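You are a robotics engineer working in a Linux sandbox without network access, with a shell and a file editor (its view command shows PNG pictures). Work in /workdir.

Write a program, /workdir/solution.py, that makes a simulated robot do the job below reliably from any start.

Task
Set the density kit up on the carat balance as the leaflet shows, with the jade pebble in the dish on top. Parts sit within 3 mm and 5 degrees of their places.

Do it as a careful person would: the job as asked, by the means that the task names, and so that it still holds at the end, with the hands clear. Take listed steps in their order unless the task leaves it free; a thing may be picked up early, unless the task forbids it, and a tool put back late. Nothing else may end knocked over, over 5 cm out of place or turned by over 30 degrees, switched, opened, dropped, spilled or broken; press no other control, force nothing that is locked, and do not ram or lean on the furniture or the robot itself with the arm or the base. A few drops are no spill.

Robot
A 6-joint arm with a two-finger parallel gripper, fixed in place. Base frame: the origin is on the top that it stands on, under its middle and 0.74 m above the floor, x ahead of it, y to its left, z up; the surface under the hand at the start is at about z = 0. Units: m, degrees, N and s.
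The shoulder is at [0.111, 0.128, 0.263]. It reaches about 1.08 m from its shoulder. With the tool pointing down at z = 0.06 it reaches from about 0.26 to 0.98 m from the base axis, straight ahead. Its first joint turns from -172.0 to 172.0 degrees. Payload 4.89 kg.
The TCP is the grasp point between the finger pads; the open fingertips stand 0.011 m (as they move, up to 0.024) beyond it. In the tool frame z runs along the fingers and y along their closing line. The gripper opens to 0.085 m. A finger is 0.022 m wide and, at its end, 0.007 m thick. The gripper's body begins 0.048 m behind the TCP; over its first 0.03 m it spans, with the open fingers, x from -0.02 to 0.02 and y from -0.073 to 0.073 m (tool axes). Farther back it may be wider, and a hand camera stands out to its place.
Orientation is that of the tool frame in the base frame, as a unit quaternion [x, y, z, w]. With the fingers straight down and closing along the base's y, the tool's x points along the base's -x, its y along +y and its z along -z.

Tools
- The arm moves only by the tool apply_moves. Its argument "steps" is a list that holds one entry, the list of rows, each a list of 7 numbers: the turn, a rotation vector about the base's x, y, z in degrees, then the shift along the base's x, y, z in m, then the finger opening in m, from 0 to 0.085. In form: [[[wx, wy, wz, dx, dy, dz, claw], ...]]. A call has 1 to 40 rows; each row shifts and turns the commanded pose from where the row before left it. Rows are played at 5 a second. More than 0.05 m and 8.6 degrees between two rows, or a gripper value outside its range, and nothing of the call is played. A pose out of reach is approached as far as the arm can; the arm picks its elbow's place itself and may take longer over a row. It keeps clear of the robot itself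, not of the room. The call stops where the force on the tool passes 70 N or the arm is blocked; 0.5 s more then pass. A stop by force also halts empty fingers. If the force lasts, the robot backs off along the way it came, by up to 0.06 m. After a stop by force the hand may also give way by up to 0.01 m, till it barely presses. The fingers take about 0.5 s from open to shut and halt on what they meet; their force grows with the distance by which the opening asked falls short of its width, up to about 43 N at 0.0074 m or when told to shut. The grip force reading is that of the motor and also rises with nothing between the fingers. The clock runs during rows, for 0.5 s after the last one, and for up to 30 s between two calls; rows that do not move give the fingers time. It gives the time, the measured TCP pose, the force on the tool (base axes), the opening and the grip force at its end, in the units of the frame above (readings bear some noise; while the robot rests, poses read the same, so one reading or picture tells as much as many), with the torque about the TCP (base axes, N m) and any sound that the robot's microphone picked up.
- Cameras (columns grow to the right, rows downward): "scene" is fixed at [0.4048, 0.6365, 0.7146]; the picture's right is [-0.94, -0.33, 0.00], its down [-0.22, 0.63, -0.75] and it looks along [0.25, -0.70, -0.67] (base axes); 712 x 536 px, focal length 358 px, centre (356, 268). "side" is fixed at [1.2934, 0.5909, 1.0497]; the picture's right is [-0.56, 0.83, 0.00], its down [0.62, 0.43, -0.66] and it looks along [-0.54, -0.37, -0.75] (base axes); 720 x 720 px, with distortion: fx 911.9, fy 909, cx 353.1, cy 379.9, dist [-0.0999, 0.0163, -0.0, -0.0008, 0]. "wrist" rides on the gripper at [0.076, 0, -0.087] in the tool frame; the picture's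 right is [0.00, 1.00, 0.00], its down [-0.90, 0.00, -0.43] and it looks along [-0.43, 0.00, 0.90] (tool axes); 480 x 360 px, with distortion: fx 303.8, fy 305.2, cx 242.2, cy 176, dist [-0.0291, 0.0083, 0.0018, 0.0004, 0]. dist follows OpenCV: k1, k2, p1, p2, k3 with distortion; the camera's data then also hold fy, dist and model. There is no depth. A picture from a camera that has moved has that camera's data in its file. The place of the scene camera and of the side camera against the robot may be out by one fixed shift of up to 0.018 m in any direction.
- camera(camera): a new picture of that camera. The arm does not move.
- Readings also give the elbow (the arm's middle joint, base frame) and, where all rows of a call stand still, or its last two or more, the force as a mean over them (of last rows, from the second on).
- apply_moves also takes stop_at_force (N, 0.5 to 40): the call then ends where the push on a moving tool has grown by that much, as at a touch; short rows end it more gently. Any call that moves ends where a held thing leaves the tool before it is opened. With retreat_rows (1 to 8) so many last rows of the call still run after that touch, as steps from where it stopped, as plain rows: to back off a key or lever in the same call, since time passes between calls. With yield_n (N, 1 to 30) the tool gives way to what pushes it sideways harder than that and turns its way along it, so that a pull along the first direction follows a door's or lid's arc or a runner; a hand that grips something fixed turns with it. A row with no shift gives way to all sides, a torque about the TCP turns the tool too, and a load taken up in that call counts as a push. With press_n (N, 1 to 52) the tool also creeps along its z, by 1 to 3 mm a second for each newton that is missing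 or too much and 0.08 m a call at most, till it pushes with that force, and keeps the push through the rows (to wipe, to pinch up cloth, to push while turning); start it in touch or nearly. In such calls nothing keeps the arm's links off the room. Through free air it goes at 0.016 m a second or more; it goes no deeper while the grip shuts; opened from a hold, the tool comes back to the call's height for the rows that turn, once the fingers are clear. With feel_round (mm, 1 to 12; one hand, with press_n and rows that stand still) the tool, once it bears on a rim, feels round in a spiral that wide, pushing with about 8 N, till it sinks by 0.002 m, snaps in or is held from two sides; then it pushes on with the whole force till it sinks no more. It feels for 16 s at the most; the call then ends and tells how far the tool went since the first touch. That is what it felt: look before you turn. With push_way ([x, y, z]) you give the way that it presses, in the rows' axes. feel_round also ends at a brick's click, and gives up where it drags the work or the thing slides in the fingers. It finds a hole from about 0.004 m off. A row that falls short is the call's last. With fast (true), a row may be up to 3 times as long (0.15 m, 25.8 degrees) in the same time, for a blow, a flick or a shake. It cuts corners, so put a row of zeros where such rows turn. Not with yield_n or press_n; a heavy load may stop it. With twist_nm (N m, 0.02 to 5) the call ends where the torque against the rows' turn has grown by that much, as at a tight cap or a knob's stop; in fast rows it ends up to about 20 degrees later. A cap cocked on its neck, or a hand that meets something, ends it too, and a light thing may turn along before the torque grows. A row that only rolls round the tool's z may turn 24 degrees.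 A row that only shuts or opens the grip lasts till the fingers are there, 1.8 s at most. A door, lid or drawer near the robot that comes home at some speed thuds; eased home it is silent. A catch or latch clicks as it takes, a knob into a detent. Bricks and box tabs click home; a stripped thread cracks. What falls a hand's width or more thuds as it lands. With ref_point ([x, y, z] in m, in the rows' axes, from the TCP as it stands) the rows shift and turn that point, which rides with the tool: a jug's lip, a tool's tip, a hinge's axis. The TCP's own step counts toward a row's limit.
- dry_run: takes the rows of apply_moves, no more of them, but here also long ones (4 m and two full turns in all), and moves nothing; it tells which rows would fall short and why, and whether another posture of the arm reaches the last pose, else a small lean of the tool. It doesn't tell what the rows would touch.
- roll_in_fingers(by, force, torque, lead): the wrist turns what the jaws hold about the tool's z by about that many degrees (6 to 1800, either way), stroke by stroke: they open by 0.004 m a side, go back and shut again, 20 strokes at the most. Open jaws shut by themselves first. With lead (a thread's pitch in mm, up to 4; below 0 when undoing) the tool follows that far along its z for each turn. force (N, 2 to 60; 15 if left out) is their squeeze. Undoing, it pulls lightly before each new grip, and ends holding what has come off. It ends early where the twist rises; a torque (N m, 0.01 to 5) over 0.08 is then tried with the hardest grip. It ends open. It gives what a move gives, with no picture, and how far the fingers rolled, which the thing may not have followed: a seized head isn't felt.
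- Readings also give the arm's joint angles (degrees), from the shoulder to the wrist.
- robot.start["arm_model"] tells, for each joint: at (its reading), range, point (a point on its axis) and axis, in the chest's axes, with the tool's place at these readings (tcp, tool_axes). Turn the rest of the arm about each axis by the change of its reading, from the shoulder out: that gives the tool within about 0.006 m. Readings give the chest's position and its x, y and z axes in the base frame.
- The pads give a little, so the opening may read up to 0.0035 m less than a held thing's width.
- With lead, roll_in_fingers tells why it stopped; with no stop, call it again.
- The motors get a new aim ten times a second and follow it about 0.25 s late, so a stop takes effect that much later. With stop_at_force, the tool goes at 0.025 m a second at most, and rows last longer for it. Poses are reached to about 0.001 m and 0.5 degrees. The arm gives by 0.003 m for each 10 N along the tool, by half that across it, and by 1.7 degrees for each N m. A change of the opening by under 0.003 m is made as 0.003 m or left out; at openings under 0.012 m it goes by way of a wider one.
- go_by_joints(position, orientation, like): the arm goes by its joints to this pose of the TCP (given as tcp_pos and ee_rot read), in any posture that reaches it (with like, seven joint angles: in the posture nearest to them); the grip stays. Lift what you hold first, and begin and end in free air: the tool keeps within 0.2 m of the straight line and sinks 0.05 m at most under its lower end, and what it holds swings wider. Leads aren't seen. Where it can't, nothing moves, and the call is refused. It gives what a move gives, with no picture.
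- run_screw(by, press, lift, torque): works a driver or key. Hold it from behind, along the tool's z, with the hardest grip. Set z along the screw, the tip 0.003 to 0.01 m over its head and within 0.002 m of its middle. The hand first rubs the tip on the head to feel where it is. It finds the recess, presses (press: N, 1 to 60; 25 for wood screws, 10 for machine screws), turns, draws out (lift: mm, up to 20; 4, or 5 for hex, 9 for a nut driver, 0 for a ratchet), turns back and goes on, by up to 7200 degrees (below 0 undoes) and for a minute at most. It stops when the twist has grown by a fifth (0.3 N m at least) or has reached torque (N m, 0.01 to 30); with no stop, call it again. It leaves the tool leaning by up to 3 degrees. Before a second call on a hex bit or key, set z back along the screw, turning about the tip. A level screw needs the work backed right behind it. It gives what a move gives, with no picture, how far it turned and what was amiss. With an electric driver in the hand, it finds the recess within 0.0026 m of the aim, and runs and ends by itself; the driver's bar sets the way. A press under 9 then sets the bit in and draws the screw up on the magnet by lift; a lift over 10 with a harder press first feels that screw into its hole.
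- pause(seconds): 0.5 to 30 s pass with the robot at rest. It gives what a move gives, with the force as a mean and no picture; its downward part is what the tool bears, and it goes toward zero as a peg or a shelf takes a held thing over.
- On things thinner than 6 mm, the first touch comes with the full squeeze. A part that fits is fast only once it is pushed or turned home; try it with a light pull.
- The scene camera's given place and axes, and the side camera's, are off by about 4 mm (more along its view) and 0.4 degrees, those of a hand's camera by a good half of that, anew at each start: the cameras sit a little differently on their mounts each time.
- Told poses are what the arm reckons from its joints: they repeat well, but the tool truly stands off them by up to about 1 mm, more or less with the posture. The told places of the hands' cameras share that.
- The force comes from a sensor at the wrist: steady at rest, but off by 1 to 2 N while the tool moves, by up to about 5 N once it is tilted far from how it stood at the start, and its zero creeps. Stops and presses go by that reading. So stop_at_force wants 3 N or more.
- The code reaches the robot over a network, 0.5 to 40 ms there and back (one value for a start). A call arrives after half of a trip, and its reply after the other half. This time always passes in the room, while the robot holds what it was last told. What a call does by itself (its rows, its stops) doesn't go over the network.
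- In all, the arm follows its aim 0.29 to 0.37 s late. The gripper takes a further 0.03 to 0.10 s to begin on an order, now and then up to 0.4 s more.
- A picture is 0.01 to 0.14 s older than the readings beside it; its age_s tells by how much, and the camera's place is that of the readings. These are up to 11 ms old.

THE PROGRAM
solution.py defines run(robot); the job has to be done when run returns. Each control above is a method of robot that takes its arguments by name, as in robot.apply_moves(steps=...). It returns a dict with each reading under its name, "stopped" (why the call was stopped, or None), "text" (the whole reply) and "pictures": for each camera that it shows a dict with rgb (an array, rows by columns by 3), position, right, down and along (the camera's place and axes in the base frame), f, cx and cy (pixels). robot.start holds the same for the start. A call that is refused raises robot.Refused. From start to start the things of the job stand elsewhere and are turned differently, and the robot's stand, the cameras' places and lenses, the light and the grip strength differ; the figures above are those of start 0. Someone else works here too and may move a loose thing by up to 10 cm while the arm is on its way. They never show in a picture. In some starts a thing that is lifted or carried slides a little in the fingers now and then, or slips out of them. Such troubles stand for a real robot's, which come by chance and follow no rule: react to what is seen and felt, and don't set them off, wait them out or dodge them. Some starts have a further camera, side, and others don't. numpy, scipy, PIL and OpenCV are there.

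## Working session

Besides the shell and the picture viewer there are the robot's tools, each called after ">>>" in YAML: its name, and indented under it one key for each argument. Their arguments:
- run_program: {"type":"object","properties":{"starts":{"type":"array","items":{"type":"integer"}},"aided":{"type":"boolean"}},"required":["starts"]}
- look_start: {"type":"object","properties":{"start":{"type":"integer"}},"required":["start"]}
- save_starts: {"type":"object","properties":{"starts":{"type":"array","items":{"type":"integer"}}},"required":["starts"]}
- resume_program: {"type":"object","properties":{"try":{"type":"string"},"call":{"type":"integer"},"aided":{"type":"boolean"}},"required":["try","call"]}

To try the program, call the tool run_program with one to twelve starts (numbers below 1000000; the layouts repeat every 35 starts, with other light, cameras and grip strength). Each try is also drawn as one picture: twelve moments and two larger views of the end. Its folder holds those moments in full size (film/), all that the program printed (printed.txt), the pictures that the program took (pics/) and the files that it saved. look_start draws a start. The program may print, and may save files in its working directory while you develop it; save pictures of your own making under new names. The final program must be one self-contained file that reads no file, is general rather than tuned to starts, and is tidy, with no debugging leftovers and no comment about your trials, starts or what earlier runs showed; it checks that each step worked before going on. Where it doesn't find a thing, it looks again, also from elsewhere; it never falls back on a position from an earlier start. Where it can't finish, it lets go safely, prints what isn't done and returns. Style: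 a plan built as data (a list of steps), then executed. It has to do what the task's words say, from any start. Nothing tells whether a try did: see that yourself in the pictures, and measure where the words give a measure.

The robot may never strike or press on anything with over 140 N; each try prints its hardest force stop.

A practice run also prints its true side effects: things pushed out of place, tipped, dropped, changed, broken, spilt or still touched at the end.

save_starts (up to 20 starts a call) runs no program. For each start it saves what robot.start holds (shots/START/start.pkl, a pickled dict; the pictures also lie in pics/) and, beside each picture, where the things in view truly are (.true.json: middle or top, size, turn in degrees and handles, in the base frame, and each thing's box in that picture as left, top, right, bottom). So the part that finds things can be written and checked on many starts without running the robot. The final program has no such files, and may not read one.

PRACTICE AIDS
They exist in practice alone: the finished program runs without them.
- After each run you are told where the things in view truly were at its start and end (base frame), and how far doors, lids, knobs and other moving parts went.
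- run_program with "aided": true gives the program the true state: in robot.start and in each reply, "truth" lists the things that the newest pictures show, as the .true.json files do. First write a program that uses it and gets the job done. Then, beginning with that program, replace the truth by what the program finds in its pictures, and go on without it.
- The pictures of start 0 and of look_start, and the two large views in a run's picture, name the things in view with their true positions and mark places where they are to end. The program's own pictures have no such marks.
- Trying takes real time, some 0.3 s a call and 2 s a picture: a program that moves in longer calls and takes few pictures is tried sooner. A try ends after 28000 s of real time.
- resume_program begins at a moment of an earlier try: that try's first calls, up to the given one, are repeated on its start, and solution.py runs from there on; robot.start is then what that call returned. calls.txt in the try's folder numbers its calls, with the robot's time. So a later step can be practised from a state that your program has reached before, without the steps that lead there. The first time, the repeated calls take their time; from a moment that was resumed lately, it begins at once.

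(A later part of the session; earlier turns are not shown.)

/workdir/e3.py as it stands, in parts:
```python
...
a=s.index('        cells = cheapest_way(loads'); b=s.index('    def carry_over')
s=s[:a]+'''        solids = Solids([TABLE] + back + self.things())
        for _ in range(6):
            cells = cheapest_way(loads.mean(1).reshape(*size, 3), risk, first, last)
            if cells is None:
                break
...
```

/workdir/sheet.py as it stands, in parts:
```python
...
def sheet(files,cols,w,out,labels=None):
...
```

```bash
cd /workdir && cat src/d_vision.py && cat dev.py && ls runs/039_start1007 && ls runs/039_start1007/pics | tail -60 | tr '\n' ' '
```

```text
# ---------------------------------------------------------------- seeing

RESTING = np.array([0.02, 0.02, 0.4 * MM, 0.1 * DEG, 0.1 * DEG, 0.3])
LOOSE = np.array([0.02, 0.02, 0.02, 0.15, 0.15, 0.3])


class View:
    """A picture with the pose of its camera. One of the hand camera rides on the tool pose by the mount."""

    def __init__(self, picture, tool=None, mount=None, opening=None):
        self.rgb = np.asarray(picture['rgb'])[..., :3]
        self.focal = np.array([picture['f'], picture.get('fy', picture['f'])], float)
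        self.centre = np.array([picture['cx'], picture['cy']], float)
        self.dist = np.array(picture.get('dist', np.zeros(5)), float)
        self.size = np.array(self.rgb.shape[1::-1])
        self.light = cv2.GaussianBlur((self.rgb.astype(np.float32) / 255) ** 2.2, (0, 0), 0.7)
        self.tool, self.mount = (camera_pose(picture), np.eye(4)) if tool is None else (tool, mount)
        self.free = np.ones(self.rgb.shape[:2], np.uint8)
        if opening is not None:
            self._mask_fingers(opening)

    @property
    def camera(self):
        return self.tool @ self.mount

    @property
    def eye(self):
        return self.camera[:3, 3]

    def _mask_fingers(self, opening):
        half, tip = opening / 2, fingertip(opening)
        blocks = [(span(0.0115), (half - 0.0005, half + 0.008), (tip - 0.04, tip + 0.0005)),
                  (span(0.009), (half, half + 0.0145), (tip - 0.04, tip - 0.005)),
                  (span(0.02), (half - 0.002, half + 0.032), (tip - 0.055, tip - 0.035)),
                  (span(0.016), (half + 0.005, half + 0.052), (tip - 0.08, tip - 0.055))]
        for (x, y, z), side in itertools.product(blocks, (1, -1)):
            corners = np.array(list(itertools.product(x, y, z))) * (1, side, 1)
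            pixels = self.project(carry(self.tool, corners))[0]
            cv2.fillConvexPoly(self.free, cv2.convexHull(np.round(pixels).astype(np.int32)), 0)
        self.free = cv2.erode(self.free, np.ones((9, 9), np.uint8))

    def tint(self, colour):
        """Per pixel, from 0 to 1, how near its hue comes to this one: (red - green, blue - green) over the sum."""
        red, green, blue = np.moveaxis(cv2.GaussianBlur(self.rgb.astype(np.float32), (0, 0), 0.8), 2, 0)
        total = red + green + blue + 30
        off = ((red - green) / total - colour[0]) ** 2 + ((blue - green) / total - colour[1]) ** 2
        return np.exp(-(off / (0.45 * np.hypot(*colour)) ** 2) ** 2).astype(np.float32)

    def cover(self, balls):
        """Masks what lies behind these balls."""
        rays = self.rays(np.stack(np.meshgrid(*(np.arange(0, n, 4) + 1.5 for n in self.size)), -1))
        toward = balls[:, :3] - self.eye
        clear = (rays @ toward.T < np.sqrt(np.maximum((toward ** 2).sum(1) - balls[:, 3] ** 2, 0))).all(1)
        clear = clear.reshape(-1, len(range(0, self.size[0], 4))).astype(np.uint8)
        self.free &= cv2.resize(clear, tuple(self.size.tolist()), interpolation=cv2.INTER_NEAREST)

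    def unexplained(self, solids):
        """Per pixel, whether it is free and lies off the visible edges of the larger boxes among the solids."""
        mask, large = self.free.copy(), ~solids.round & (solids.half.max(1) > 0.02)
        for axes, centre, half in zip(solids.axes[large], solids.centre[large], solids.half[large]):
            x, y, z = map(span, half)
            points = np.vstack([oblong(x, y, z[0]), oblong(x, y, z[1]), uprights(x, y, z)])[:, :3] @ axes.T + centre
            pixels, local = self.project(points[~solids.hide(self.eye, points, MM)])
            shown = self.shows(pixels, local)
            for pixel, depth in zip(np.round(pixels[shown]).astype(int).tolist(), local[shown, 2]):
                cv2.circle(mask, pixel, int(2 + 0.004 * self.focal[0] / depth), 0, -1)
        return mask

    def project(self, points):
        """Pixels of the points, and the points in the camera's frame."""
        local = carry(inverse(self.camera), points)
        x, y = np.moveaxis(np.clip(local[..., :2] / np.maximum(local[..., 2:], 1e-3), -2, 2), -1, 0)
        k1, k2, p1, p2 = self.dist[:4]
        r = x * x + y * y
        grow = 1 + k1 * r + k2 * r * r
        bent = np.stack([x * grow + 2 * p1 * x * y + p2 * (r + 2 * x * x),
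                         y * grow + p1 * (r + 2 * y * y) + 2 * p2 * x * y], -1)
        return bent * self.focal + self.centre, local

    def shows(self, pixels, local, border=4):
        inside = ((pixels > border) & (pixels < self.size - 1 - border)).all(-1) & (local[..., 2] > 0.03)
        at = np.clip(np.round(pixels).astype(int), 0, self.size - 1)
        return inside & (self.free[at[..., 1], at[..., 0]] > 0)

    def rays(self, pixels):
        K = np.array([[self.focal[0], 0, self.centre[0]], [0, self.focal[1], self.centre[1]], [0, 0, 1]])
        plain = cv2.undistortPoints(np.asarray(pixels, float).reshape(-1, 1, 2), K, self.dist)[:, 0]
        return unit(np.c_[plain, np.ones(len(plain))]) @ self.camera[:3, :3].T

    def onto(self, pixels, height):
        """Where the pixels' rays meet the level plane at this height."""
        rays = self.rays(pixels)
        return self.eye + rays * ((height - self.eye[2]) / np.minimum(rays[:, 2], -1e-3))[:, None]


def camera_pose(picture):
    T = np.eye(4)
    T[:3, :3] = Rotation.from_matrix(np.array([picture['right'], picture['down'], picture['along']]).T).as_matrix()
    T[:3, 3] = picture['position']
    return T


def sample(image, pixels):
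    pixels = pixels.astype(np.float32)
    return cv2.remap(image, pixels[..., 0], pixels[..., 1], cv2.INTER_LINEAR, borderMode=cv2.BORDER_REPLICATE)


def unhidden(shape, T, view, others):
    """Which of the model's edge points lie in the picture with nothing in front of them."""
    eye = carry(inverse(T), view.eye)
    points = shape.outline(eye)[0]
    index = np.flatnonzero(view.shows(*view.project(carry(T, points))))
    index = index[~shape.opaque.hide(eye, points[index])]
    return index if others is None else index[~others.hide(view.eye, carry(T, points[index]), shrink=0)]


def project_edges(shape, T, view, index):
    """For these edge points, unless seen end-on: their place, pixel, place before the camera and image normal."""
    points, tangents = shape.outline(carry(inverse(T), view.eye))
    points, tangents = carry(T, points[index]), tangents[index] @ T[:3, :3].T
    pixels, local = view.project(points)
    along = view.project(points + MM * tangents)[0] - pixels
    keep = np.linalg.norm(along, axis=1) * local[:, 2] > 0.25 * MM * view.focal[0]
    return points[keep], pixels[keep], local[keep], unit(along[keep]) @ [[0, 1], [-1, 0]]


def nearest_edges(view, pixels, normals, reach):
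    """For each pixel the offset along its normal to the likeliest picture edge, and that edge's strength.

    With a long reach, the shift that suits most pixels decides between edges that run side by side.
    """
    steps = np.arange(-np.ceil(reach) - 1.5, np.ceil(reach) + 1.6, 0.5)
    across = pixels[:, None] + steps[None, :, None] * normals[:, None]
    along = (normals @ [[0, 1], [-1, 0]])[:, None]
    profile = sum(sample(view.light, across + side * along) for side in (-1.2, 0, 1.2)) / 3
    profile /= (profile.mean(1, keepdims=True) + 0.01) ** 0.7
    slope = np.linalg.norm(profile[:, 2:] - profile[:, :-2], axis=2)
    before, middle, after = slope[:, :-2], slope[:, 1:-1], slope[:, 2:]
    steps, rows = steps[2:-2], np.arange(len(pixels))
    strength = np.where((middle >= before) & (middle > after), middle ** 2 / (middle ** 2 + 0.035 ** 2), 0)
    worth, expected, width = strength * middle ** 0.25, np.zeros((len(pixels), 1)), 0.6 * reach
    if reach > 2:
        shifts = np.array(list(itertools.product(np.arange(-reach, reach + 1), repeat=2)))
        shifts = shifts[np.hypot(*shifts.T) <= reach]
        wide = ndimage.gaussian_filter1d(worth, 1.6, axis=1)
        votes = wide[rows[:, None], np.round((normals @ shifts.T - steps[0]) * 2).astype(int)].sum(0)
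        expected = normals @ shifts[np.argmax(votes * (1 - 0.15 * (shifts ** 2).sum(1) / reach ** 2))][:, None]
        width = 0.8 + 0.2 * reach
    best = np.argmax(worth * np.exp(-0.5 * ((steps - expected) / width) ** 2), 1)
    bend = np.minimum(before[rows, best] - 2 * middle[rows, best] + after[rows, best], -1e-9)
    nudge = np.clip(0.5 * (before[rows, best] - after[rows, best]) / bend, -0.5, 0.5)
    return steps[best] + 0.5 * nudge, strength[rows, best]


@dataclass
class Fit:
    pose: np.ndarray
    support: float
    seen: float
    tinted: float = 1.0

    @property
    def merit(self):
        """The share of the edges that the pictures bear out, held down where little is seen or the colour is wrong."""
        return (self.support * self.seen + 0.15) / (self.seen + 0.6) * min(1.0, self.tinted + 0.4)


def fit(shape, T, views, slack=RESTING, reaches=(6, 4, 3, 2, 1.5, 1.5), others=None, mount=None):
    """Moves the model from pose T onto the edges of the views.

    slack is how far each of the six freedoms (base axes) is expected to be off.
    With mount, that hand-camera mount is corrected in place along the way.
    """
    slack = np.r_[slack, [0.003] * 3 + [0.5 * DEG] * 3] if mount is not None else np.asarray(slack, float)
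    moved = np.zeros(len(slack))
    for stage, reach in enumerate(reaches):
        if stage % 3 == 0:
            shown = [unhidden(shape, T, view, others) for view in views]
        rows, offsets, strengths = [np.zeros((0, len(slack)))], [np.zeros(0)], [np.zeros(0)]
        for view, index in zip(views, shown):
            points, pixels, local, normals = project_edges(shape, T, view, index)
            if not len(points):
                continue
            offset, strength = nearest_edges(view, pixels, normals, reach)
            pull = normals * view.focal / local[:, 2:]
            pull = np.c_[pull, -(pull * local[:, :2]).sum(1) / local[:, 2]]
            push = pull @ view.camera[:3, :3].T
            row = [push, np.cross(points - T[:3, 3], push)]
            if mount is not None:
                row += [-pull, -np.cross(local, pull)]
            rows.append(np.hstack(row))
            offsets.append(offset)
            strengths.append(strength)
        J, offset, strength = np.vstack(rows), np.concatenate(offsets), np.concatenate(strengths)
        step = np.zeros(len(slack))
        for _ in range(4):
            weight = strength / (1 + ((offset - J @ step) / (0.4 * reach)) ** 2) ** 2
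            H = (J.T * weight) @ J + np.diag(slack ** -2.0)
            step = np.linalg.solve(H, J.T @ (weight * offset) - moved / slack ** 2)
        moved += step
        T = advanced(T, step[:3], step[3:6])
        if mount is not None:
            mount[:] = mount @ pose(step[6:9], step[9:])
    support = (strength * np.exp(-0.5 * (offset - J @ step) ** 2 / 0.8 ** 2)).sum() / max(len(offset), 1)
    return Fit(T, support, len(offset) / len(shape.edges), tinted(shape, T, views, others))


def tinted(shape, T, views, others):
    """The share of the model's skin that has its colour in the views."""
    if shape.colour is None:
        return 1.0
    points, values = carry(T, shape.skin), [0.3]
    for view in views:
        pixels, local = view.project(points)
        shown = view.shows(pixels, local) & ~(others is not None and others.hide(view.eye, points, shrink=0))
        if shown.any():
            values += list(sample(view.tint(shape.colour), pixels[None, shown])[0])
    return np.mean(values)


def fit_blob(shape, T, views, slack=RESTING, others=None):
    """Places a small rounded thing by the patches of its colour; its x axis comes to lie along its length."""
    middle = carry(T, shape.skin[0])
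    normal, right = np.diag((0.001 / np.maximum(slack[:3], 0.001)) ** 2), np.zeros(3)
    spreads, matches = [], []
    for view in views:
        pixel, local = view.project(middle[None])
        hidden = others is not None and others.hide(view.eye, middle[None])[0]
        if hidden or not view.shows(pixel, local, border=12)[0]:
            continue
        radius = shape.solids[0][1][0] * view.focal[0] / local[0, 2]
        mask = cv2.morphologyEx((view.tint(shape.colour) > 0.1).astype(np.uint8), cv2.MORPH_CLOSE, np.ones((3, 3)))
        outlines = [c for c in cv2.findContours(mask, cv2.RETR_EXTERNAL, cv2.CHAIN_APPROX_NONE)[0]
                    if 0.25 < cv2.contourArea(c) / (PI * radius ** 2) < 2
                    and np.linalg.norm(c.mean((0, 1)) - pixel) < 2 * radius]
        matches.append(bool(outlines))
        if outlines:
            hull = cv2.convexHull(np.vstack(outlines))[:, 0]
            moments = cv2.moments((view.onto(hull, middle[2])[:, :2] - middle[:2]).astype(np.float32) / MM)
            spot = middle + np.array([moments['m10'], moments['m01'], 0]) / moments['m00'] * MM
            ray = unit(spot - view.eye)
            across = np.eye(3) - np.outer(ray, ray)
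            normal, right = normal + across, right + across @ (spot - middle)
            spread = np.array([[moments['mu20'], moments['mu11']], [moments['mu11'], moments['mu02']]]) / moments['m00']
            spreads.append(spread * MM ** 2 - np.outer(ray[:2], ray[:2]) * (shape.skin[0, 2] / ray[2]) ** 2 / 4)
    if not spreads:
        return Fit(T, 0.0, len(matches))
    length = np.linalg.eigh(np.mean(spreads, 0))[1][:, 1]
    place = middle + np.linalg.solve(normal, right) - shape.skin[0]
    return Fit(flat(*place, np.arctan2(length[1], length[0])), np.mean(matches), len(matches) / 2)
import pickle,sys,json,glob,os,time
for f in sorted(glob.glob('/workdir/src/[a-w]_*.py')): exec(compile(open(f).read(),f,'exec'))
from sheet import sheet
np.set_printoptions(suppress=True,linewidth=170)
def overlay(view,shape,T,others=None,z=3,pad=15,size=None):
    pts,pix,loc,n=project_edges(shape,T,view,unhidden(shape,T,view,others))
    im=cv2.resize(view.rgb[...,::-1],None,fx=z,fy=z,interpolation=cv2.INTER_CUBIC)
    if not len(pix): return im
    for u in pix: cv2.circle(im,(int(round(((u[0]+.5)*z-.5)*8)),int(round(((u[1]+.5)*z-.5)*8))),8,(0,255,255),-1,cv2.LINE_AA,3)
    c=(pix.min(0)+pix.max(0))/2*z; h=((pix.max(0)-pix.min(0)).max()/2+pad)*z
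    h=int(h); im=cv2.copyMakeBorder(im,h+9,h+9,h+9,h+9,0); c=c.astype(int)+h+9
    return im[c[1]-h:c[1]+h,c[0]-h:c[0]+h]
def shot_truth(s):
    T={}
    for f in glob.glob(f'/workdir/shots/{s}/pics/*.true.json'):
        for t in json.load(open(f))['things']: T[t['name']]=t
    return T
def bal_true(t): return flat(*t['centre'][:2],0,(t['yaw']-180)*DEG)@flat(0,-.032)

def revive(d,mount=None):
    v=View.__new__(View); v.__dict__.update(d)
    v.light=cv2.GaussianBlur((v.rgb.astype(np.float32)/255)**2.2,(0,0),0.7)
    if mount is not None: v.mount=mount
    return v
def load_survey(s):
    f=sorted(glob.glob(f'/workdir/runs/*_start{s}/survey.pkl'))[-1]
    d=pickle.load(open(f,'rb')); m=d['views'][0]['mount'].copy()
    d['views']=[revive(v,m) for v in d['views']]; d['scene']=revive(d['scene']); d['mount']=m
    arm=Arm(d['start'])
    for v in d['views']: v.cover(np.c_[arm.solve(v.tool[None])[3][0], np.full(5, 0.075)])
    return d
def bgr(v): return np.ascontiguousarray(v.rgb[...,::-1])
def load_log(run):
    d=pickle.load(open(glob.glob(f'/workdir/runs/{run}*/log.pkl')[0],'rb')); V=[]
    for e in d['log']:
        if e[0]=='view':
            v=revive(e[1],e[2]); v.places,v.held,v.in_hand,v.width=e[3:]; V.append(v)
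    return V,d
def full(v,items,z=2):
    im=cv2.resize(bgr(v),None,fx=z,fy=z,interpolation=cv2.INTER_CUBIC)
    for k,(n,T) in enumerate(items):
        oth=Solids([x for m,P in items if m!=n for x in placed(SHAPES[m].blockers,P)])
        pix=project_edges(SHAPES[n],T,v,unhidden(SHAPES[n],T,v,oth))[1]
        for u in pix: cv2.circle(im,(int(round(((u[0]+.5)*z-.5)*8)),int(round(((u[1]+.5)*z-.5)*8))),8,[(0,255,255),(0,0,255),(0,255,0),(255,0,255)][k%4],-1,cv2.LINE_AA,3)
    return im
def scene_of(v,names=None):
    it=[(v.held,v.tool@v.in_hand)] if v.held else []
    return it+[(n,T) for n,T in v.places.items() if names is None or n in names]
calls.txt
film
film.png
pics
printed.txt
solution.py
486_wrist.json 486_wrist.png 489_wrist.json 489_wrist.png 492_wrist.json 492_wrist.png 495_wrist.json 495_wrist.png 498_wrist.json 498_wrist.png 501_wrist.json 501_wrist.png 505_wrist.json 505_wrist.png 508_wrist.json 508_wrist.png 511_wrist.json 511_wrist.png 514_wrist.json 514_wrist.png 517_wrist.json 517_wrist.png 520_wrist.json 520_wrist.png 523_wrist.json 523_wrist.png 526_wrist.json 526_wrist.png 530_wrist.json 530_wrist.png 533_wrist.json 533_wrist.png 536_wrist.json 536_wrist.png 539_wrist.json 539_wrist.png 542_wrist.json 542_wrist.png 545_wrist.json 545_wrist.png 599_wrist.json 599_wrist.png 602_wrist.json 602_wrist.png 605_wrist.json 605_wrist.png 608_wrist.json 608_wrist.png 611_wrist.json 611_wrist.png 614_wrist.json 614_wrist.png 617_wrist.json 617_wrist.png 620_wrist.json 620_wrist.png 623_wrist.json 623_wrist.png 626_wrist.json 626_wrist.png 
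```

```bash
cd /workdir && cat src/f_rig.py && ls runs/039_start1007/pics | grep png | tr '\n' ' ' && sed -n '1,3p' runs/039_start1007/calls.txt | cut -c1-300 && cat runs/039_start1007/pics/486_wrist.json
```

```text
# ---------------------------------------------------------------- moving and looking

TABLE = box(span(2), span(2), (-0.1, 0))
TRAVEL, CARRY, NEAR, CREEP = 0.04, 0.022, 0.005, 0.0006
MARGIN = 0.022


def told_pose(reply):
    return pose(reply['tcp_pos'], Rotation.from_quat(reply['ee_rot']).as_rotvec())


def apart(A, B):
    """The distance and the angle between two poses."""
    return np.linalg.norm(A[:3, 3] - B[:3, 3]), np.linalg.norm(rotvec(A[:3, :3] @ B[:3, :3].T))


def heights(balls, T):
    """The lowest and the highest point of the balls at pose T."""
    z = carry(T, balls[:, :3])[:, 2]
    return (z - balls[:, 3]).min(), (z + balls[:, 3]).max()


class Rig:
    """The robot, with what it knows of the things round it. Speeds are in metres a row."""

    def __init__(self, robot):
        self.robot, self.arm = robot, Arm(robot.start)
        self.tool, self.width, self.claw = told_pose(robot.start), robot.start['gripper_width'], OPEN
        self.told_mount = inverse(self.tool) @ camera_pose(robot.start['pictures']['wrist'])
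        self.mount = self.told_mount.copy()
        self.room, self.unseen, self.places, self.seated = [], [], {}, []
        self.held, self.held_width, self.in_hand = None, 0.0, np.eye(4)
        self.stopped, self.balked = None, []

    def holding(self):
        return self.width > max(self.held_width - 0.004, (self.held_width + self.claw) / 2)

    def things(self, without=(), kind='solids'):
        return [solid for name, T in self.places.items() if name not in without
                for solid in placed(getattr(SHAPES[name], kind), T)]

    def solids(self, without=()):
        return self.room + self.unseen + self.things(without)

    def roof(self):
        """The height of the tallest loose thing. The hand travels above it, as such things may get moved."""
        loose = {FRAME, REST} - {self.held, *self.seated}
        return max(heights(SHAPES[name].balls, np.eye(4))[1] for name in loose)

    def obstacles(self):
        return Solids([box(span(2), span(2), (-0.1, self.roof()))] + self.solids())

    def blockers(self, without=()):
        load = placed(SHAPES[self.held].blockers, self.tool @ self.in_hand) if self.held not in (None, *without) else []
        return Solids(STAND + load + self.things(without, 'blockers'))

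    def balls(self):
        hand = hand_balls(np.clip(self.width, 0, OPEN))
        return np.vstack([hand, moved_balls(SHAPES[self.held].balls, self.in_hand)]) if self.held else hand

    def rows(self, chain):
        return [[*rotvec(B[:3, :3] @ A[:3, :3].T) / DEG, *(B[:3, 3] - A[:3, 3]), self.claw]
                for A, B in zip(chain, chain[1:])]

    def in_reach(self, path):
        """Whether the joints follow the path without a jump, and the robot's own dry run finds nothing in their way."""
        if np.abs(np.diff(self.arm.solve(np.array([self.tool, *path]))[0][:, [0, 5]], axis=0)).max() > 30 * DEG:
            return False
        chain = [self.tool] + list(path)[::-1 - len(path) // 38][::-1]
        with contextlib.suppress(self.robot.Refused):
            return 'would fall short' not in self.robot.dry_run(steps=[np.array(self.rows(chain)).tolist()])
        return False

    def play(self, poses, rest=2, **options):
        """Sends one row a pose, then rows that stand still. True if nothing stopped them."""
        chain = [self.tool]
        for T in poses:
            chain += line(chain[-1], T, 0.048, 8.4 * DEG)[1:]
        rows = self.rows(chain) + [[0] * 6 + [self.claw]] * rest
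        for part in np.array_split(np.array(rows, float), 1 + (len(rows) - 1) // 40):
            reply = self.robot.apply_moves(steps=[part.tolist()], **options)
            self.tool, self.width, self.stopped = told_pose(reply), reply['gripper_width'], reply['stopped']
            self.note('reply', part, reply)
            if self.stopped:
                return False
        return True

    def follow(self, path, speed, **options):
        if not self.play(timed(path, speed), **options) or apart(self.tool, path[-1])[0] > 0.008:
            if not self.held or self.holding():
                self.balked.append(path[-1])
            raise Trouble(f"the arm stopped on its way ({self.stopped or 'it fell short of its aim'})")

    def balks(self, T):
        """How often the arm has failed to get to a pose like this one."""
        return sum(np.linalg.norm((T - old)[:2, 3]) < 0.06 and apart(T, old)[1] < 20 * DEG for old in self.balked)

    def move(self, B, speed=NEAR, **options):
        self.follow(line(self.tool, B), speed, **options)

    def settle(self, B, point=(0, 0, 0), tries=8):
        """Brings the tool to B more closely than one move does; this point of the tool counts most."""
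        for attempt in range(tries):
            error = carry(B, point) - carry(self.tool, point)
            turned = apart(self.tool, B)[1] > (0.3 + 0.1 * attempt) * DEG
            if np.linalg.norm(error * (1, 1, 0.3)) < (0.4 + 0.05 * attempt) * MM and not turned:
                break
            goal = B if turned else shifted(self.tool, error)
            self.play([between(self.tool, goal, share) for share in (0.5, 1)])

    def grip(self, opening):
        self.claw = float(np.clip(opening, 0, OPEN))
        self.play([], rest=5)

    def raised(self, T, rise):
        """The tool pose that much above T, or as far above it as the arm reaches."""
        column = np.array([shifted(T, UP * h) for h in np.linspace(0, max(rise, 0), 20)])
        return column[np.logical_and.accumulate(self.arm.solve(column[1:])[1]).sum()]

    def overhead(self, T, rise=0.0):
        """The tool pose from which to travel: above T by this rise at least, and clear of the roof."""
        return self.raised(T, max(rise, self.roof() + MARGIN + 0.002 - heights(self.balls(), T)[0]))

    def ascend(self, B):
        if B[2, 3] > self.tool[2, 3] + 0.003:
            self.move(B, CARRY / 2 if self.held else CARRY)

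    def way(self, B):
        """The lowest path to B that keeps the margin from the obstacles, or failing that half of it; else None.

        Near the two ends, it need not be clearer than they are, and it may lead out of a cramped posture.
        """
        A, balls, solids = self.tool, self.balls(), self.obstacles()
        ends = self.arm.clearance([A, B], balls, solids, excused=True)
        lowest = min(self.arm.wrist(A)[2], self.arm.wrist(B)[2])
        for share, inner, height in itertools.product((1.0, 0.5), (0.0, 0.4), [None, *np.arange(lowest, 0.85, 0.02)]):
            path = np.array(line(A, B) if height is None else self.arm.route(A, B, height, inner))
            from_ends = [np.linalg.norm((path - end)[:, :2, 3], axis=1) for end in (A, B)]
            wanted = np.min([min(gap - MM, share * gap) + 0.15 * far for gap, far in zip(ends, from_ends)], 0)
            wanted = np.minimum(wanted, share * MARGIN)
            fine = self.arm.solve(path)[1]
            leaving = ~np.logical_or.accumulate(fine) & (np.linalg.norm((path - A)[:, :3, 3], axis=1) < 0.15)
            if len(path) > 1 and fine[-1] and (fine | leaving).all() and all(
                    (self.arm.clearance(path[first::4], balls, solids, excused=True) >= wanted[first::4]).all()
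                    for first in (2, 0, 1, 3) if first < len(path)) and self.in_reach(path):
                return path
        return None

    def travel(self, B):
        """Takes the tool to B over everything in between. False if there is no free way."""
        self.ascend(self.overhead(self.tool))
        path = self.way(B)
        if path is not None:
            self.follow(path, CARRY if self.held else TRAVEL)
        return path is not None

    def go(self, B):
        if not self.travel(B):
            self.balked.append(B)
            raise Trouble('no free way was found for the arm')

    def look(self):
        picture = self.robot.camera(camera='wrist')['pictures']['wrist']
        self.tool[:3, :3] = (camera_pose(picture) @ inverse(self.told_mount))[:3, :3]
        view = View(picture, self.tool.copy(), self.mount, np.clip(self.width, 0, OPEN))
        view.cover(self.arm.solve(self.tool[None])[3][0])
        return view

    def look_round(self, points, distance, count, without=(), taken=()):
        """Views of the points from so many sides, clear of the things in between and unlike those taken."""
        points = np.atleast_2d(points)
        target = points.mean(0)
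        gaze = self.mount[:3, :3] @ unit(np.array([0, -0.08, 1]))
        poses = []
        for yaw, pitch, far in itertools.product(HEADINGS[::2], (0, 15 * DEG, -15 * DEG), (1, 1.25, 1.45, 1.7)):
            T = tool_pose((0, 0, 0), yaw, pitch)
            poses.append((shifted(T, target - T[:3, :3] @ (far * distance * gaze + self.mount[:3, 3])), far, pitch))
        stack = np.array([T for T, _, _ in poses])
        eyes = (stack @ self.mount)[:, :3, 3]
        blockers, rolls = self.blockers(without), self.arm.solve(stack)[0][:, 5]
        merit = np.array([-3 * blockers.hide(eye, points).mean() - 1.5 * (far - 1) - 0.5 * abs(pitch)
                          - 2 * self.balks(T) for eye, (T, far, pitch) in zip(eyes, poses)])
        merit[self.arm.clearance(stack, self.balls(), self.obstacles()) < 0.02] = -np.inf
        views = []
        while len(views) < count and np.isfinite(merit).any():
            unlike = [np.linalg.norm(unit(eyes - target) - unit(view.eye - target), axis=1)
                      for view in (*taken, *views)]
            turn = np.abs(rolls - self.arm.roll(self.tool))
            best = np.argmax(merit - 0.15 * turn + 2 * np.min([np.full(len(eyes), 0.6), *unlike], 0))
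            merit[best] = -np.inf
            if self.travel(stack[best]):
                views.append(self.look())
        return views

    def note(self, *what):
        pass
000_scene.png 000_side.png 000_wrist.png 004_wrist.png 008_wrist.png 011_wrist.png 015_wrist.png 019_wrist.png 022_wrist.png 026_wrist.png 030_wrist.png 033_wrist.png 037_wrist.png 041_wrist.png 045_wrist.png 048_wrist.png 052_wrist.png 055_wrist.png 060_wrist.png 063_wrist.png 071_wrist.png 075_wrist.png 077_wrist.png 080_wrist.png 084_wrist.png 092_wrist.png 096_wrist.png 099_wrist.png 103_wrist.png 106_wrist.png 111_wrist.png 113_wrist.png 121_wrist.png 131_wrist.png 134_wrist.png 137_wrist.png 141_wrist.png 144_wrist.png 147_wrist.png 151_wrist.png 155_wrist.png 158_wrist.png 162_wrist.png 165_wrist.png 172_wrist.png 178_wrist.png 182_wrist.png 184_wrist.png 196_wrist.png 199_wrist.png 202_wrist.png 206_wrist.png 209_wrist.png 213_wrist.png 215_wrist.png 221_wrist.png 224_wrist.png 227_wrist.png 229_wrist.png 232_wrist.png 240_wrist.png 243_wrist.png 246_wrist.png 249_wrist.png 253_wrist.png 257_wrist.png 259_wrist.png 266_wrist.png 269_wrist.png 272_wrist.png 275_wrist.png 278_wrist.png 281_wrist.png 285_wrist.png 288_wrist.png 291_wrist.png 295_wrist.png 297_wrist.png 304_wrist.png 312_wrist.png 315_wrist.png 319_wrist.png 322_wrist.png 325_wrist.png 328_wrist.png 331_wrist.png 335_wrist.png 338_wrist.png 341_wrist.png 345_wrist.png 351_wrist.png 353_wrist.png 360_wrist.png 364_wrist.png 367_wrist.png 378_wrist.png 381_wrist.png 384_wrist.png 389_wrist.png 394_wrist.png 396_wrist.png 403_wrist.png 407_wrist.png 409_wrist.png 420_wrist.png 424_wrist.png 427_wrist.png 430_wrist.png 433_wrist.png 436_wrist.png 439_wrist.png 442_wrist.png 445_wrist.png 449_wrist.png 452_wrist.png 455_wrist.png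 458_wrist.png 461_wrist.png 464_wrist.png 467_wrist.png 470_wrist.png 473_wrist.png 477_wrist.png 480_wrist.png 483_wrist.png 486_wrist.png 489_wrist.png 492_wrist.png 495_wrist.png 498_wrist.png 501_wrist.png 505_wrist.png 508_wrist.png 511_wrist.png 514_wrist.png 517_wrist.png 520_wrist.png 523_wrist.png 526_wrist.png 530_wrist.png 533_wrist.png 536_wrist.png 539_wrist.png 542_wrist.png 545_wrist.png 599_wrist.png 602_wrist.png 605_wrist.png 608_wrist.png 611_wrist.png 614_wrist.png 617_wrist.png 620_wrist.png 623_wrist.png 626_wrist.png 1 5.3 s dry_run
2 7.7 s apply_moves
3 7.7 s camera
{"position": [0.2571, -0.2902, 0.2317], "right": [-0.0081, -1.0, 0.003], "down": [-0.7583, 0.0082, 0.6518], "along": [-0.6518, 0.0031, -0.7585], "f": 303.8, "cx": 242.2, "cy": 176.0, "fy": 305.2, "dist": [-0.0291, 0.0083, 0.0018, 0.0004, 0], "model": "radial", "age_s": 0.098}
```

```bash
cd /workdir && cat src/b_things.py && cat sheet.py src/x_debug.py src/x_resume.py src/x_go.py
```

```text
PLATE_TOP, PAN_TOP, POST_TOP, DECK_TOP, BAR_UNDER, BAR_TOP, DISH_FLOOR = 0.062, 0.066, 0.13, 0.0305, 0.088, 0.098, 0.013
PEBBLE_RADII = np.array([0.0135, 0.011])
TABLE_MIDDLE, TABLE_HALF = np.array([0, -0.085]), np.array([0.7, 0.35])
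CLUTTER = -0.23
SIDES = (1, -1)


def balance_shape():
    """Origin under the pan's middle; x runs along the pan's two pins and y toward the display."""
    def panel(x, shares, step):
        y, z = np.interp(shares, (0, 1), (0.0962, 0.1491)), np.interp(shares, (0, 1), (0.058, 0.0296))
        return loop([(-x, y[0], z[0]), (x, y[0], z[0]), (x, y[1], z[1]), (-x, y[1], z[1])], step)

    slope = pose((0, 0.09, PLATE_TOP), (-28.2 * DEG, 0, 0))
    solids = [box(span(0.092), span(0.09), (0, PLATE_TOP)), box(span(0.092), (0.09, 0.155), (0, 0.027)),
              box(span(0.092), (0, 0.073), (-0.028, -0.0005), slope), rod(0, 0, (PLATE_TOP, PAN_TOP), 0.026)]
    solids += [rod(s * 0.016, 0, (PAN_TOP, 0.079), 0.004) for s in SIDES]
    edges = [ring(0, 0, PAN_TOP, 0.0258), oblong(span(0.0847), span(0.0818), PLATE_TOP, 0.008),
             panel(0.084, (0, 1), 0.008), panel(0.047, (0.12, 0.564), 0.008)]
    edges += [ring(s * 0.016, 0, 0.079, 0.0028, 12) for s in SIDES]
    corners = [(-0.091, 0.09, 0.058), (-0.091, -0.089, 0.058), (0.091, -0.089, 0.058), (0.091, 0.09, 0.058)]
    marks = [panel(0.084, (0, 1), 0.012), panel(0.047, (0.12, 0.564), 0.012), loop(corners, 0.02)[:27]]
    walls = []
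    for y in (0.047, -0.047):
        edges += [oblong(span(a), span(b, y), z) for a, b in ((0.0339, 0.008), (0.0296, 0.0035))
                  for z in (PLATE_TOP, 0.068)]
        marks += [oblong(span(0.033), span(0.007, y), 0.065, 0.008)]
        walls += [box(span(0.0339), (y + s * 0.0035, y + s * 0.008), (PLATE_TOP, 0.068)) for s in SIDES]
        walls += [box((s * 0.0296, s * 0.0339), span(0.008, y), (PLATE_TOP, 0.068)) for s in SIDES]
    tubes = [tube(s * 0.016, 0, (PAN_TOP, 0.078), 0.004) for s in SIDES]
    return Shape(solids, edges, marks, tubes, solids + walls, 2 * PI)


def frame_shape():
    """A bar along x with two holes, and at each end a post with a pin on top."""
    x, y = span(0.0578), span(0.013)
    solids = [box(x, y, (0, 0.01))]
    edges = [oblong(x, y, 0.01), oblong(x, y, 0)]
    marks = [oblong(x, y, 0.01, 0.006)]
    for s in SIDES:
        x, y = span(0.0039, s * 0.0538), span(0.0067)
        solids += [box(x, y, (0.01, POST_TOP)), rod(s * 0.0538, 0, (POST_TOP, 0.144), 0.003)]
        edges += [uprights(x, y, (0.01, POST_TOP), 0.005), oblong(x, y, POST_TOP, 0.002),
                  ring(s * 0.016, 0, 0.01, 0.0043, 16)]
        marks += [uprights((s * 0.0538,), span(0.004), (0.02, 0.14), 0.012)]
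    tubes = [tube(s * 0.0538, 0, (POST_TOP, 0.142), 0.0029, 5) for s in SIDES]
    return Shape(solids, edges, marks, tubes, topples=[(93, 0, 0), (0, 90, 0)])


def bridge_shape():
    """A deck along y on two thin legs, with a ring on top."""
    x, y = span(0.0288), span(0.0497)
    solids = [box(x, y, (0.0223, DECK_TOP))] + [box(x, (s * 0.0443, s * 0.0497), (0, 0.024)) for s in SIDES]
    edges = [oblong(x, y, DECK_TOP)] + [ring(0, 0, z, r) for z, r in (
        (0.0303, 0.0261), (0.034, 0.0261), (0.0351, 0.0272), (0.0351, 0.029), (DECK_TOP, 0.029))]
    for s in SIDES:
        leg = (s * 0.0443, s * 0.0497)
        edges += [uprights(x, leg, (0, 0.0223)), oblong(x, leg, 0),
                  stroke((s * x[1], -0.044, 0.0223), (s * x[1], 0.044, 0.0223))]
    marks = [oblong(x, y, DECK_TOP, 0.006), ring(0, 0, 0.033, 0.0275, 24)]
    feet = [oblong(x, (s * 0.0443, s * 0.0497), 0, 0.006) for s in SIDES]
    feet += [uprights(x, span(0.047), (0, 0.024), 0.006)]
    skin = [(a, b, 0.028) for a in (-0.018, 0.018) for b in (-0.038, 0, 0.038)]
    return Shape(solids + [rod(0, 0, (DECK_TOP, 0.036), 0.029)], edges, marks,
                 opaque=solids + wall((0.0264, 0.0286), (0.029, 0.034)), colour=(-0.085, 0.15), skin=skin,
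                 undersides=feet, topples=[(180, 0, 0), (90, 0, 0), (0, 90, 0)], tips=[(0, 35, 0)])


def cup_shape():
    edges = [ring(0, 0, 0.0695, 0.0259, 64), ring(0, 0, 0.0003, 0.0248)]
    marks = [ring(0, 0, 0.0695, 0.0255, 40), ring(0, 0, 0, 0.0248, 40)]
    return Shape([rod(0, 0, (0, 0.07), 0.026)], edges, marks, [tube(0, 0, (0, 0.0695), (0.0248, 0.0254), 20)],
                 [rod(0, 0, (0, 0.02), 0.0248)], 0, undersides=[uprights(span(0.0254), (0,), (0, 0.07), 0.002)],
                 topples=[(89.5, 0, 0)], shell=wall((0.0245, 0.0255), (0, 0.07), 12) + [rod(0, 0, (0, 0.003), 0.025)])


def hanger_shape():
    """A bar along x with a pin on top, and below it a basket on two wires."""
    x, y = span(0.0616), span(0.009)
    opaque = [box(x, y, (BAR_UNDER + 0.0003, BAR_TOP)), rod(0, 0, (BAR_TOP, 0.106), 0.003),
              rod(0, 0, (0.0003, 0.0083), 0.0153)]
    wires = [box(span(half), span(0.0015), z) for half, z in (
        (0.016, (0, 0.033)), (0.012, (0.033, 0.039)), (0.008, (0.039, 0.046)), (0.003, (0.046, BAR_UNDER)))]
    edges = [oblong(x, y, BAR_UNDER + 0.0003), oblong(x, y, BAR_TOP - 0.0002),
             uprights(x, y, (BAR_UNDER, BAR_TOP), 0.002),
             ring(0, 0, 0.0083, 0.016, 32), ring(0, 0, 0.0003, 0.0153, 32), ring(0, 0, 0.0083, 0.0139, 32)]
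    tubes = [tube(0, 0, (BAR_TOP, 0.105), 0.003), tube(0, 0, (0.002, 0.0083), 0.016, 3)]
    for s in SIDES:
        edges += [ring(s * 0.0538, 0, BAR_TOP - 0.0002, 0.0035, 16)]
        edges += [stroke((s * 0.0021 + off, 0, 0.0504), (s * 0.0152 + off, 0, 0.0297), 0.005) for off in span(0.001)]
        tubes += [tube(s * 0.0021, 0, (0.052, BAR_UNDER), 0.0008, 5), tube(s * 0.0152, 0, (0.009, 0.028), 0.0008)]
    marks = [oblong(x, y, z, 0.012) for z in (BAR_UNDER, BAR_TOP)] + [ring(0, 0, 0.004, 0.016, 16)]
    marks += [stroke((0, 0, 0.05), (0, 0, BAR_UNDER), 0.005), uprights(span(0.015), (0,), (0.01, 0.032), 0.005)]
    return Shape(opaque + wires, edges, marks, tubes, opaque, colour=(0.25, -0.075),
                 skin=[(a * s, 0, 0.093) for a in (0.015, 0.03, 0.043) for s in SIDES],
                 topples=[(94.5, 0, 0), (0, 62, 0)])


def dish_shape():
    """A shallow tray on a boss with a socket."""
    boss = rod(0, 0, (0, 0.0091), 0.013)
    solids = [rod(0, 0, (DISH_FLOOR, 0.0213), 0.023), rod(0, 0, (0.009, DISH_FLOOR), 0.017), boss]
    opaque = [boss, rod(0, 0, (0.0091, 0.0128), 0.0165), rod(0, 0, (0.0118, 0.0128), 0.0205)]
    opaque += wall((0.0205, 0.0226), (0.0132, 0.0213))
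    edges = [ring(0, 0, z, r, count) for z, r, count in (
        (0.0212, 0.0229, 64), (0.0212, 0.0209, 32), (0.0131, 0.0229, 32), (0.0132, 0.0198, 16),
        (0, 0.013, 32), (0.0092, 0.013, 24), (0, 0.0044, 12))]
    tubes = [tube(0, 0, (0.0131, 0.0213), 0.0229), tube(0, 0, (0, 0.009), 0.013)]
    return Shape(solids, edges, [ring(0, 0, 0.02, 0.022, 40)], tubes, opaque, 0,
                 undersides=[ring(0, 0, 0, 0.013, 30), ring(0, 0, 0.013, 0.0229, 40)],
                 topples=[(180, 0, 0), (53, 0, 0)], tips=[(75, 0, 0)])


def pebble_shape():
    outline = [ring(0, 0, 0.008, 0.011, 16)]
    return Shape([rod(0, 0, (0, 0.017), 0.012)], outline, outline, period=0, colour=(-0.12, -0.095),
                 skin=[(0, 0, 0.009)])


def rest_shape():
    x, y = span(0.0594), span(0.0345)
    solids = [box(x, y, (0, 0.012))] + [box(span(0.005, s * 0.04), span(0.016), (0.012, 0.111)) for s in SIDES]
    edges = [oblong(x, y, 0.012, 0.005)]
    edges += [uprights(span(0.0046, s * 0.04), span(0.0156), (0.012, 0.11), 0.012) for s in SIDES]
    skin = [(a, b, 0.008) for a in (-0.05, 0, 0.05) for b in span(0.025)]
    return Shape(solids, edges, edges, colour=(0.1, -0.1), skin=skin)


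def leaflet_shape():
    """Origin in the middle of the card's foot; the card leans back toward -y."""
    lean = pose((0, 0, 0.003), (30.2 * DEG, 0, 0))
    corners = carry(lean, [(-0.2105, 0, 0), (0.2105, 0, 0), (0.2105, 0, 0.303), (-0.2105, 0, 0.303)])
    card = box(span(0.2105), (-0.004, -0.0005), (0, 0.303), lean)
    solids = [card, box(span(0.2105), (-0.03, -0.0005), (0.02, 0.303), lean),
              box(span(0.2105), (-0.195, -0.06), (0, 0.1))]
    return Shape(solids, [loop(list(corners), 0.01)], [loop(list(corners), 0.02)], opaque=[card], period=2 * PI)


BALANCE, LEAFLET, REST = 'balance', 'leaflet', 'hanger rest'
FRAME, BRIDGE, CUP, HANGER, DISH, PEBBLE = 'frame', 'bridge', 'cup', 'hanger', 'dish', 'pebble'
SHAPES = {BALANCE: balance_shape(), LEAFLET: leaflet_shape(), REST: rest_shape(), FRAME: frame_shape(),
          BRIDGE: bridge_shape(), CUP: cup_shape(), HANGER: hanger_shape(), DISH: dish_shape(), PEBBLE: pebble_shape()}
import sys,cv2,numpy as np
def sheet(files,cols,w,out,labels=None):
    ims=[]
    for i,f in enumerate(files):
        im=cv2.imread(f) if isinstance(f,str) else f
        im=cv2.resize(im,(w,int(im.shape[0]*w/im.shape[1])),interpolation=cv2.INTER_AREA if w<im.shape[1] else cv2.INTER_CUBIC)
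        if labels: cv2.putText(im,str(labels[i]),(5,18),0,0.6,(0,255,255),2)
        ims.append(im)
    h=max(i.shape[0] for i in ims)
    rows=(len(ims)+cols-1)//cols
    S=np.zeros((rows*h,cols*w,3),np.uint8)
    for i,im in enumerate(ims): S[i//cols*h:i//cols*h+im.shape[0],i%cols*w:(i%cols+1)*w]=im
    cv2.imwrite(out,S)


import pickle, traceback, time
np.set_printoptions(suppress=True, linewidth=170)
LOG = []
_SIN, _COS = np.sin(25.5 * DEG), np.cos(25.5 * DEG)
MOUNT = np.array([[0, -_COS, -_SIN, 0.0757], [1, 0, 0, 0], [0, -_SIN, _COS, -0.087], [0, 0, 0, 1]])
_look = Rig.look
def look(self):
    v = _look(self)
    LOG.append(('view', {k: x for k, x in vars(v).items() if k != 'light'}, self.mount.copy(), dict(self.places), self.held, self.in_hand.copy(), self.width))
    return v
Rig.look = look
def short(T): return f'{(T[:3,3]*1000).round(1)} y{yaw_of(T)/DEG:.1f} t{tilt_of(T)/DEG:.1f}'
def diff(A, B): return f'd{((A[:3,3]-B[:3,3])*1000).round(1)} r{(rotvec(A[:3,:3]@B[:3,:3].T)/DEG).round(1)}'
CALLS = [0]
def note(self, what, name, x, *more):
    if what == 'reply':
        self.reply = x; CALLS[0] += 1
        n = sum(e[0] == 'view' for e in LOG)
        open('moves.txt', 'a').write(f"{CALLS[0]+n} n{len(name)} d{(name[:,3:6].sum(0)*1000).round(1)} r{name[:,:3].sum(0).round(1)} c{name[-1,6]:.4f} -> {(self.tool[:3,3]*1000).round(1)} w{x['gripper_width']} F{x['force']} {str(x['stopped'])[:40]}\n")
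        return
    if what == 'error': return print(traceback.format_exc()[-500:])
    n = sum(e[0] == 'view' for e in LOG)
    t = f'[{n-1}|{CALLS[0]+n}] {what} {name} '
    if isinstance(x, Fit):
        ref = self.anchor if what[:7] == 'in hand' else self.places.get(name)
        t += f's{x.support:.2f} n{x.seen:.1f} c{x.tinted:.1f} ' + (diff(x.pose, ref) if ref is not None and what not in ('seek','seated') else short(x.pose))
    elif isinstance(x, Grip):
        T = self.places[name] @ x.pose
        t += f'at {(x.pose[:3,3]*1000).round()} w{x.width} o{x.opening:.3f} lean {np.arccos(-T[2,2])/DEG:.0f} cost {x.cost:.1f}'
    elif what in ('aligned', 'lowered'):
        t += diff(self.tool @ self.in_hand, x) + f" F{self.reply.get('mean force', self.reply['force'])} {str(self.reply['stopped'])[:18]}"
    elif x is None:
        t += f"w{self.width} claw{self.claw:.4f} f{self.reply['gripper_force']} F{self.reply['force']}"
    else: t += str(x)
    if what == 'calibrate':
        X = inverse(MOUNT) @ self.mount; t += f' mount {(X[:3,3]*1000).round(1)} {(rotvec(X)/DEG).round(2)}'
    t += ' '.join(['', *map(str, more)])
    LOG.append(('note', t, x.pose if isinstance(x, (Fit, Grip)) else x))
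    open('notes.txt', 'a').write(t + '\n')
    if what in ('gone', 'event') and 'slid' not in t: print(t[:90])
Rig.note = note
_run = run
def run(robot):
    try: _run(robot)
    except Exception: print(traceback.format_exc()[-600:])
    pickle.dump(dict(log=LOG, start={k: v for k, v in robot.start.items() if k != 'pictures'}), open('log.pkl', 'wb'))


def restore(robot, run, view):
    d = pickle.load(open(f'/workdir/runs/{run}/log.pkl', 'rb'))
    e = [e for e in d['log'] if e[0] == 'view'][view]
    now = dict(robot.start); now['pictures'] = robot.camera(camera='wrist')['pictures']
    class R:
        Refused = robot.Refused
        start = {**d['start'], **{k: now[k] for k in ('tcp_pos', 'ee_rot', 'gripper_width', 'pictures')}}
        apply_moves = staticmethod(robot.apply_moves); camera = staticmethod(robot.camera); dry_run = staticmethod(robot.dry_run)
    j = Job(R, PLAN)
    j.mount[:] = e[2]; j.places = dict(e[3]); j.bench = j.places[BALANCE]; j.held = e[4]; j.in_hand = j.anchor = e[5]
    j.room.append(box(span(2), (-1, -0.41), (0, 2), j.bench))
    j.claw = min(j.width, OPEN)
    return j


def _run(robot):
    j = restore(robot, '031_start211', 43)
    j.seated = [FRAME, BRIDGE]
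    j.review(); j.carry_out(); print(j.inspect()); j.let_go()
```

```bash
cd /workdir && python -c "
from sheet import sheet
ids=[345,351,353,360,364,367,378,381,384,389,394,396,403,407,409,420,424,427,430,433,436,439,442,445,449,452,455,458,461,464]
sheet([f'runs/039_start1007/pics/{i:03d}_wrist.png' for i in ids],6,320,'/tmp/a.png',ids)
"
```

```text
(no output)
```

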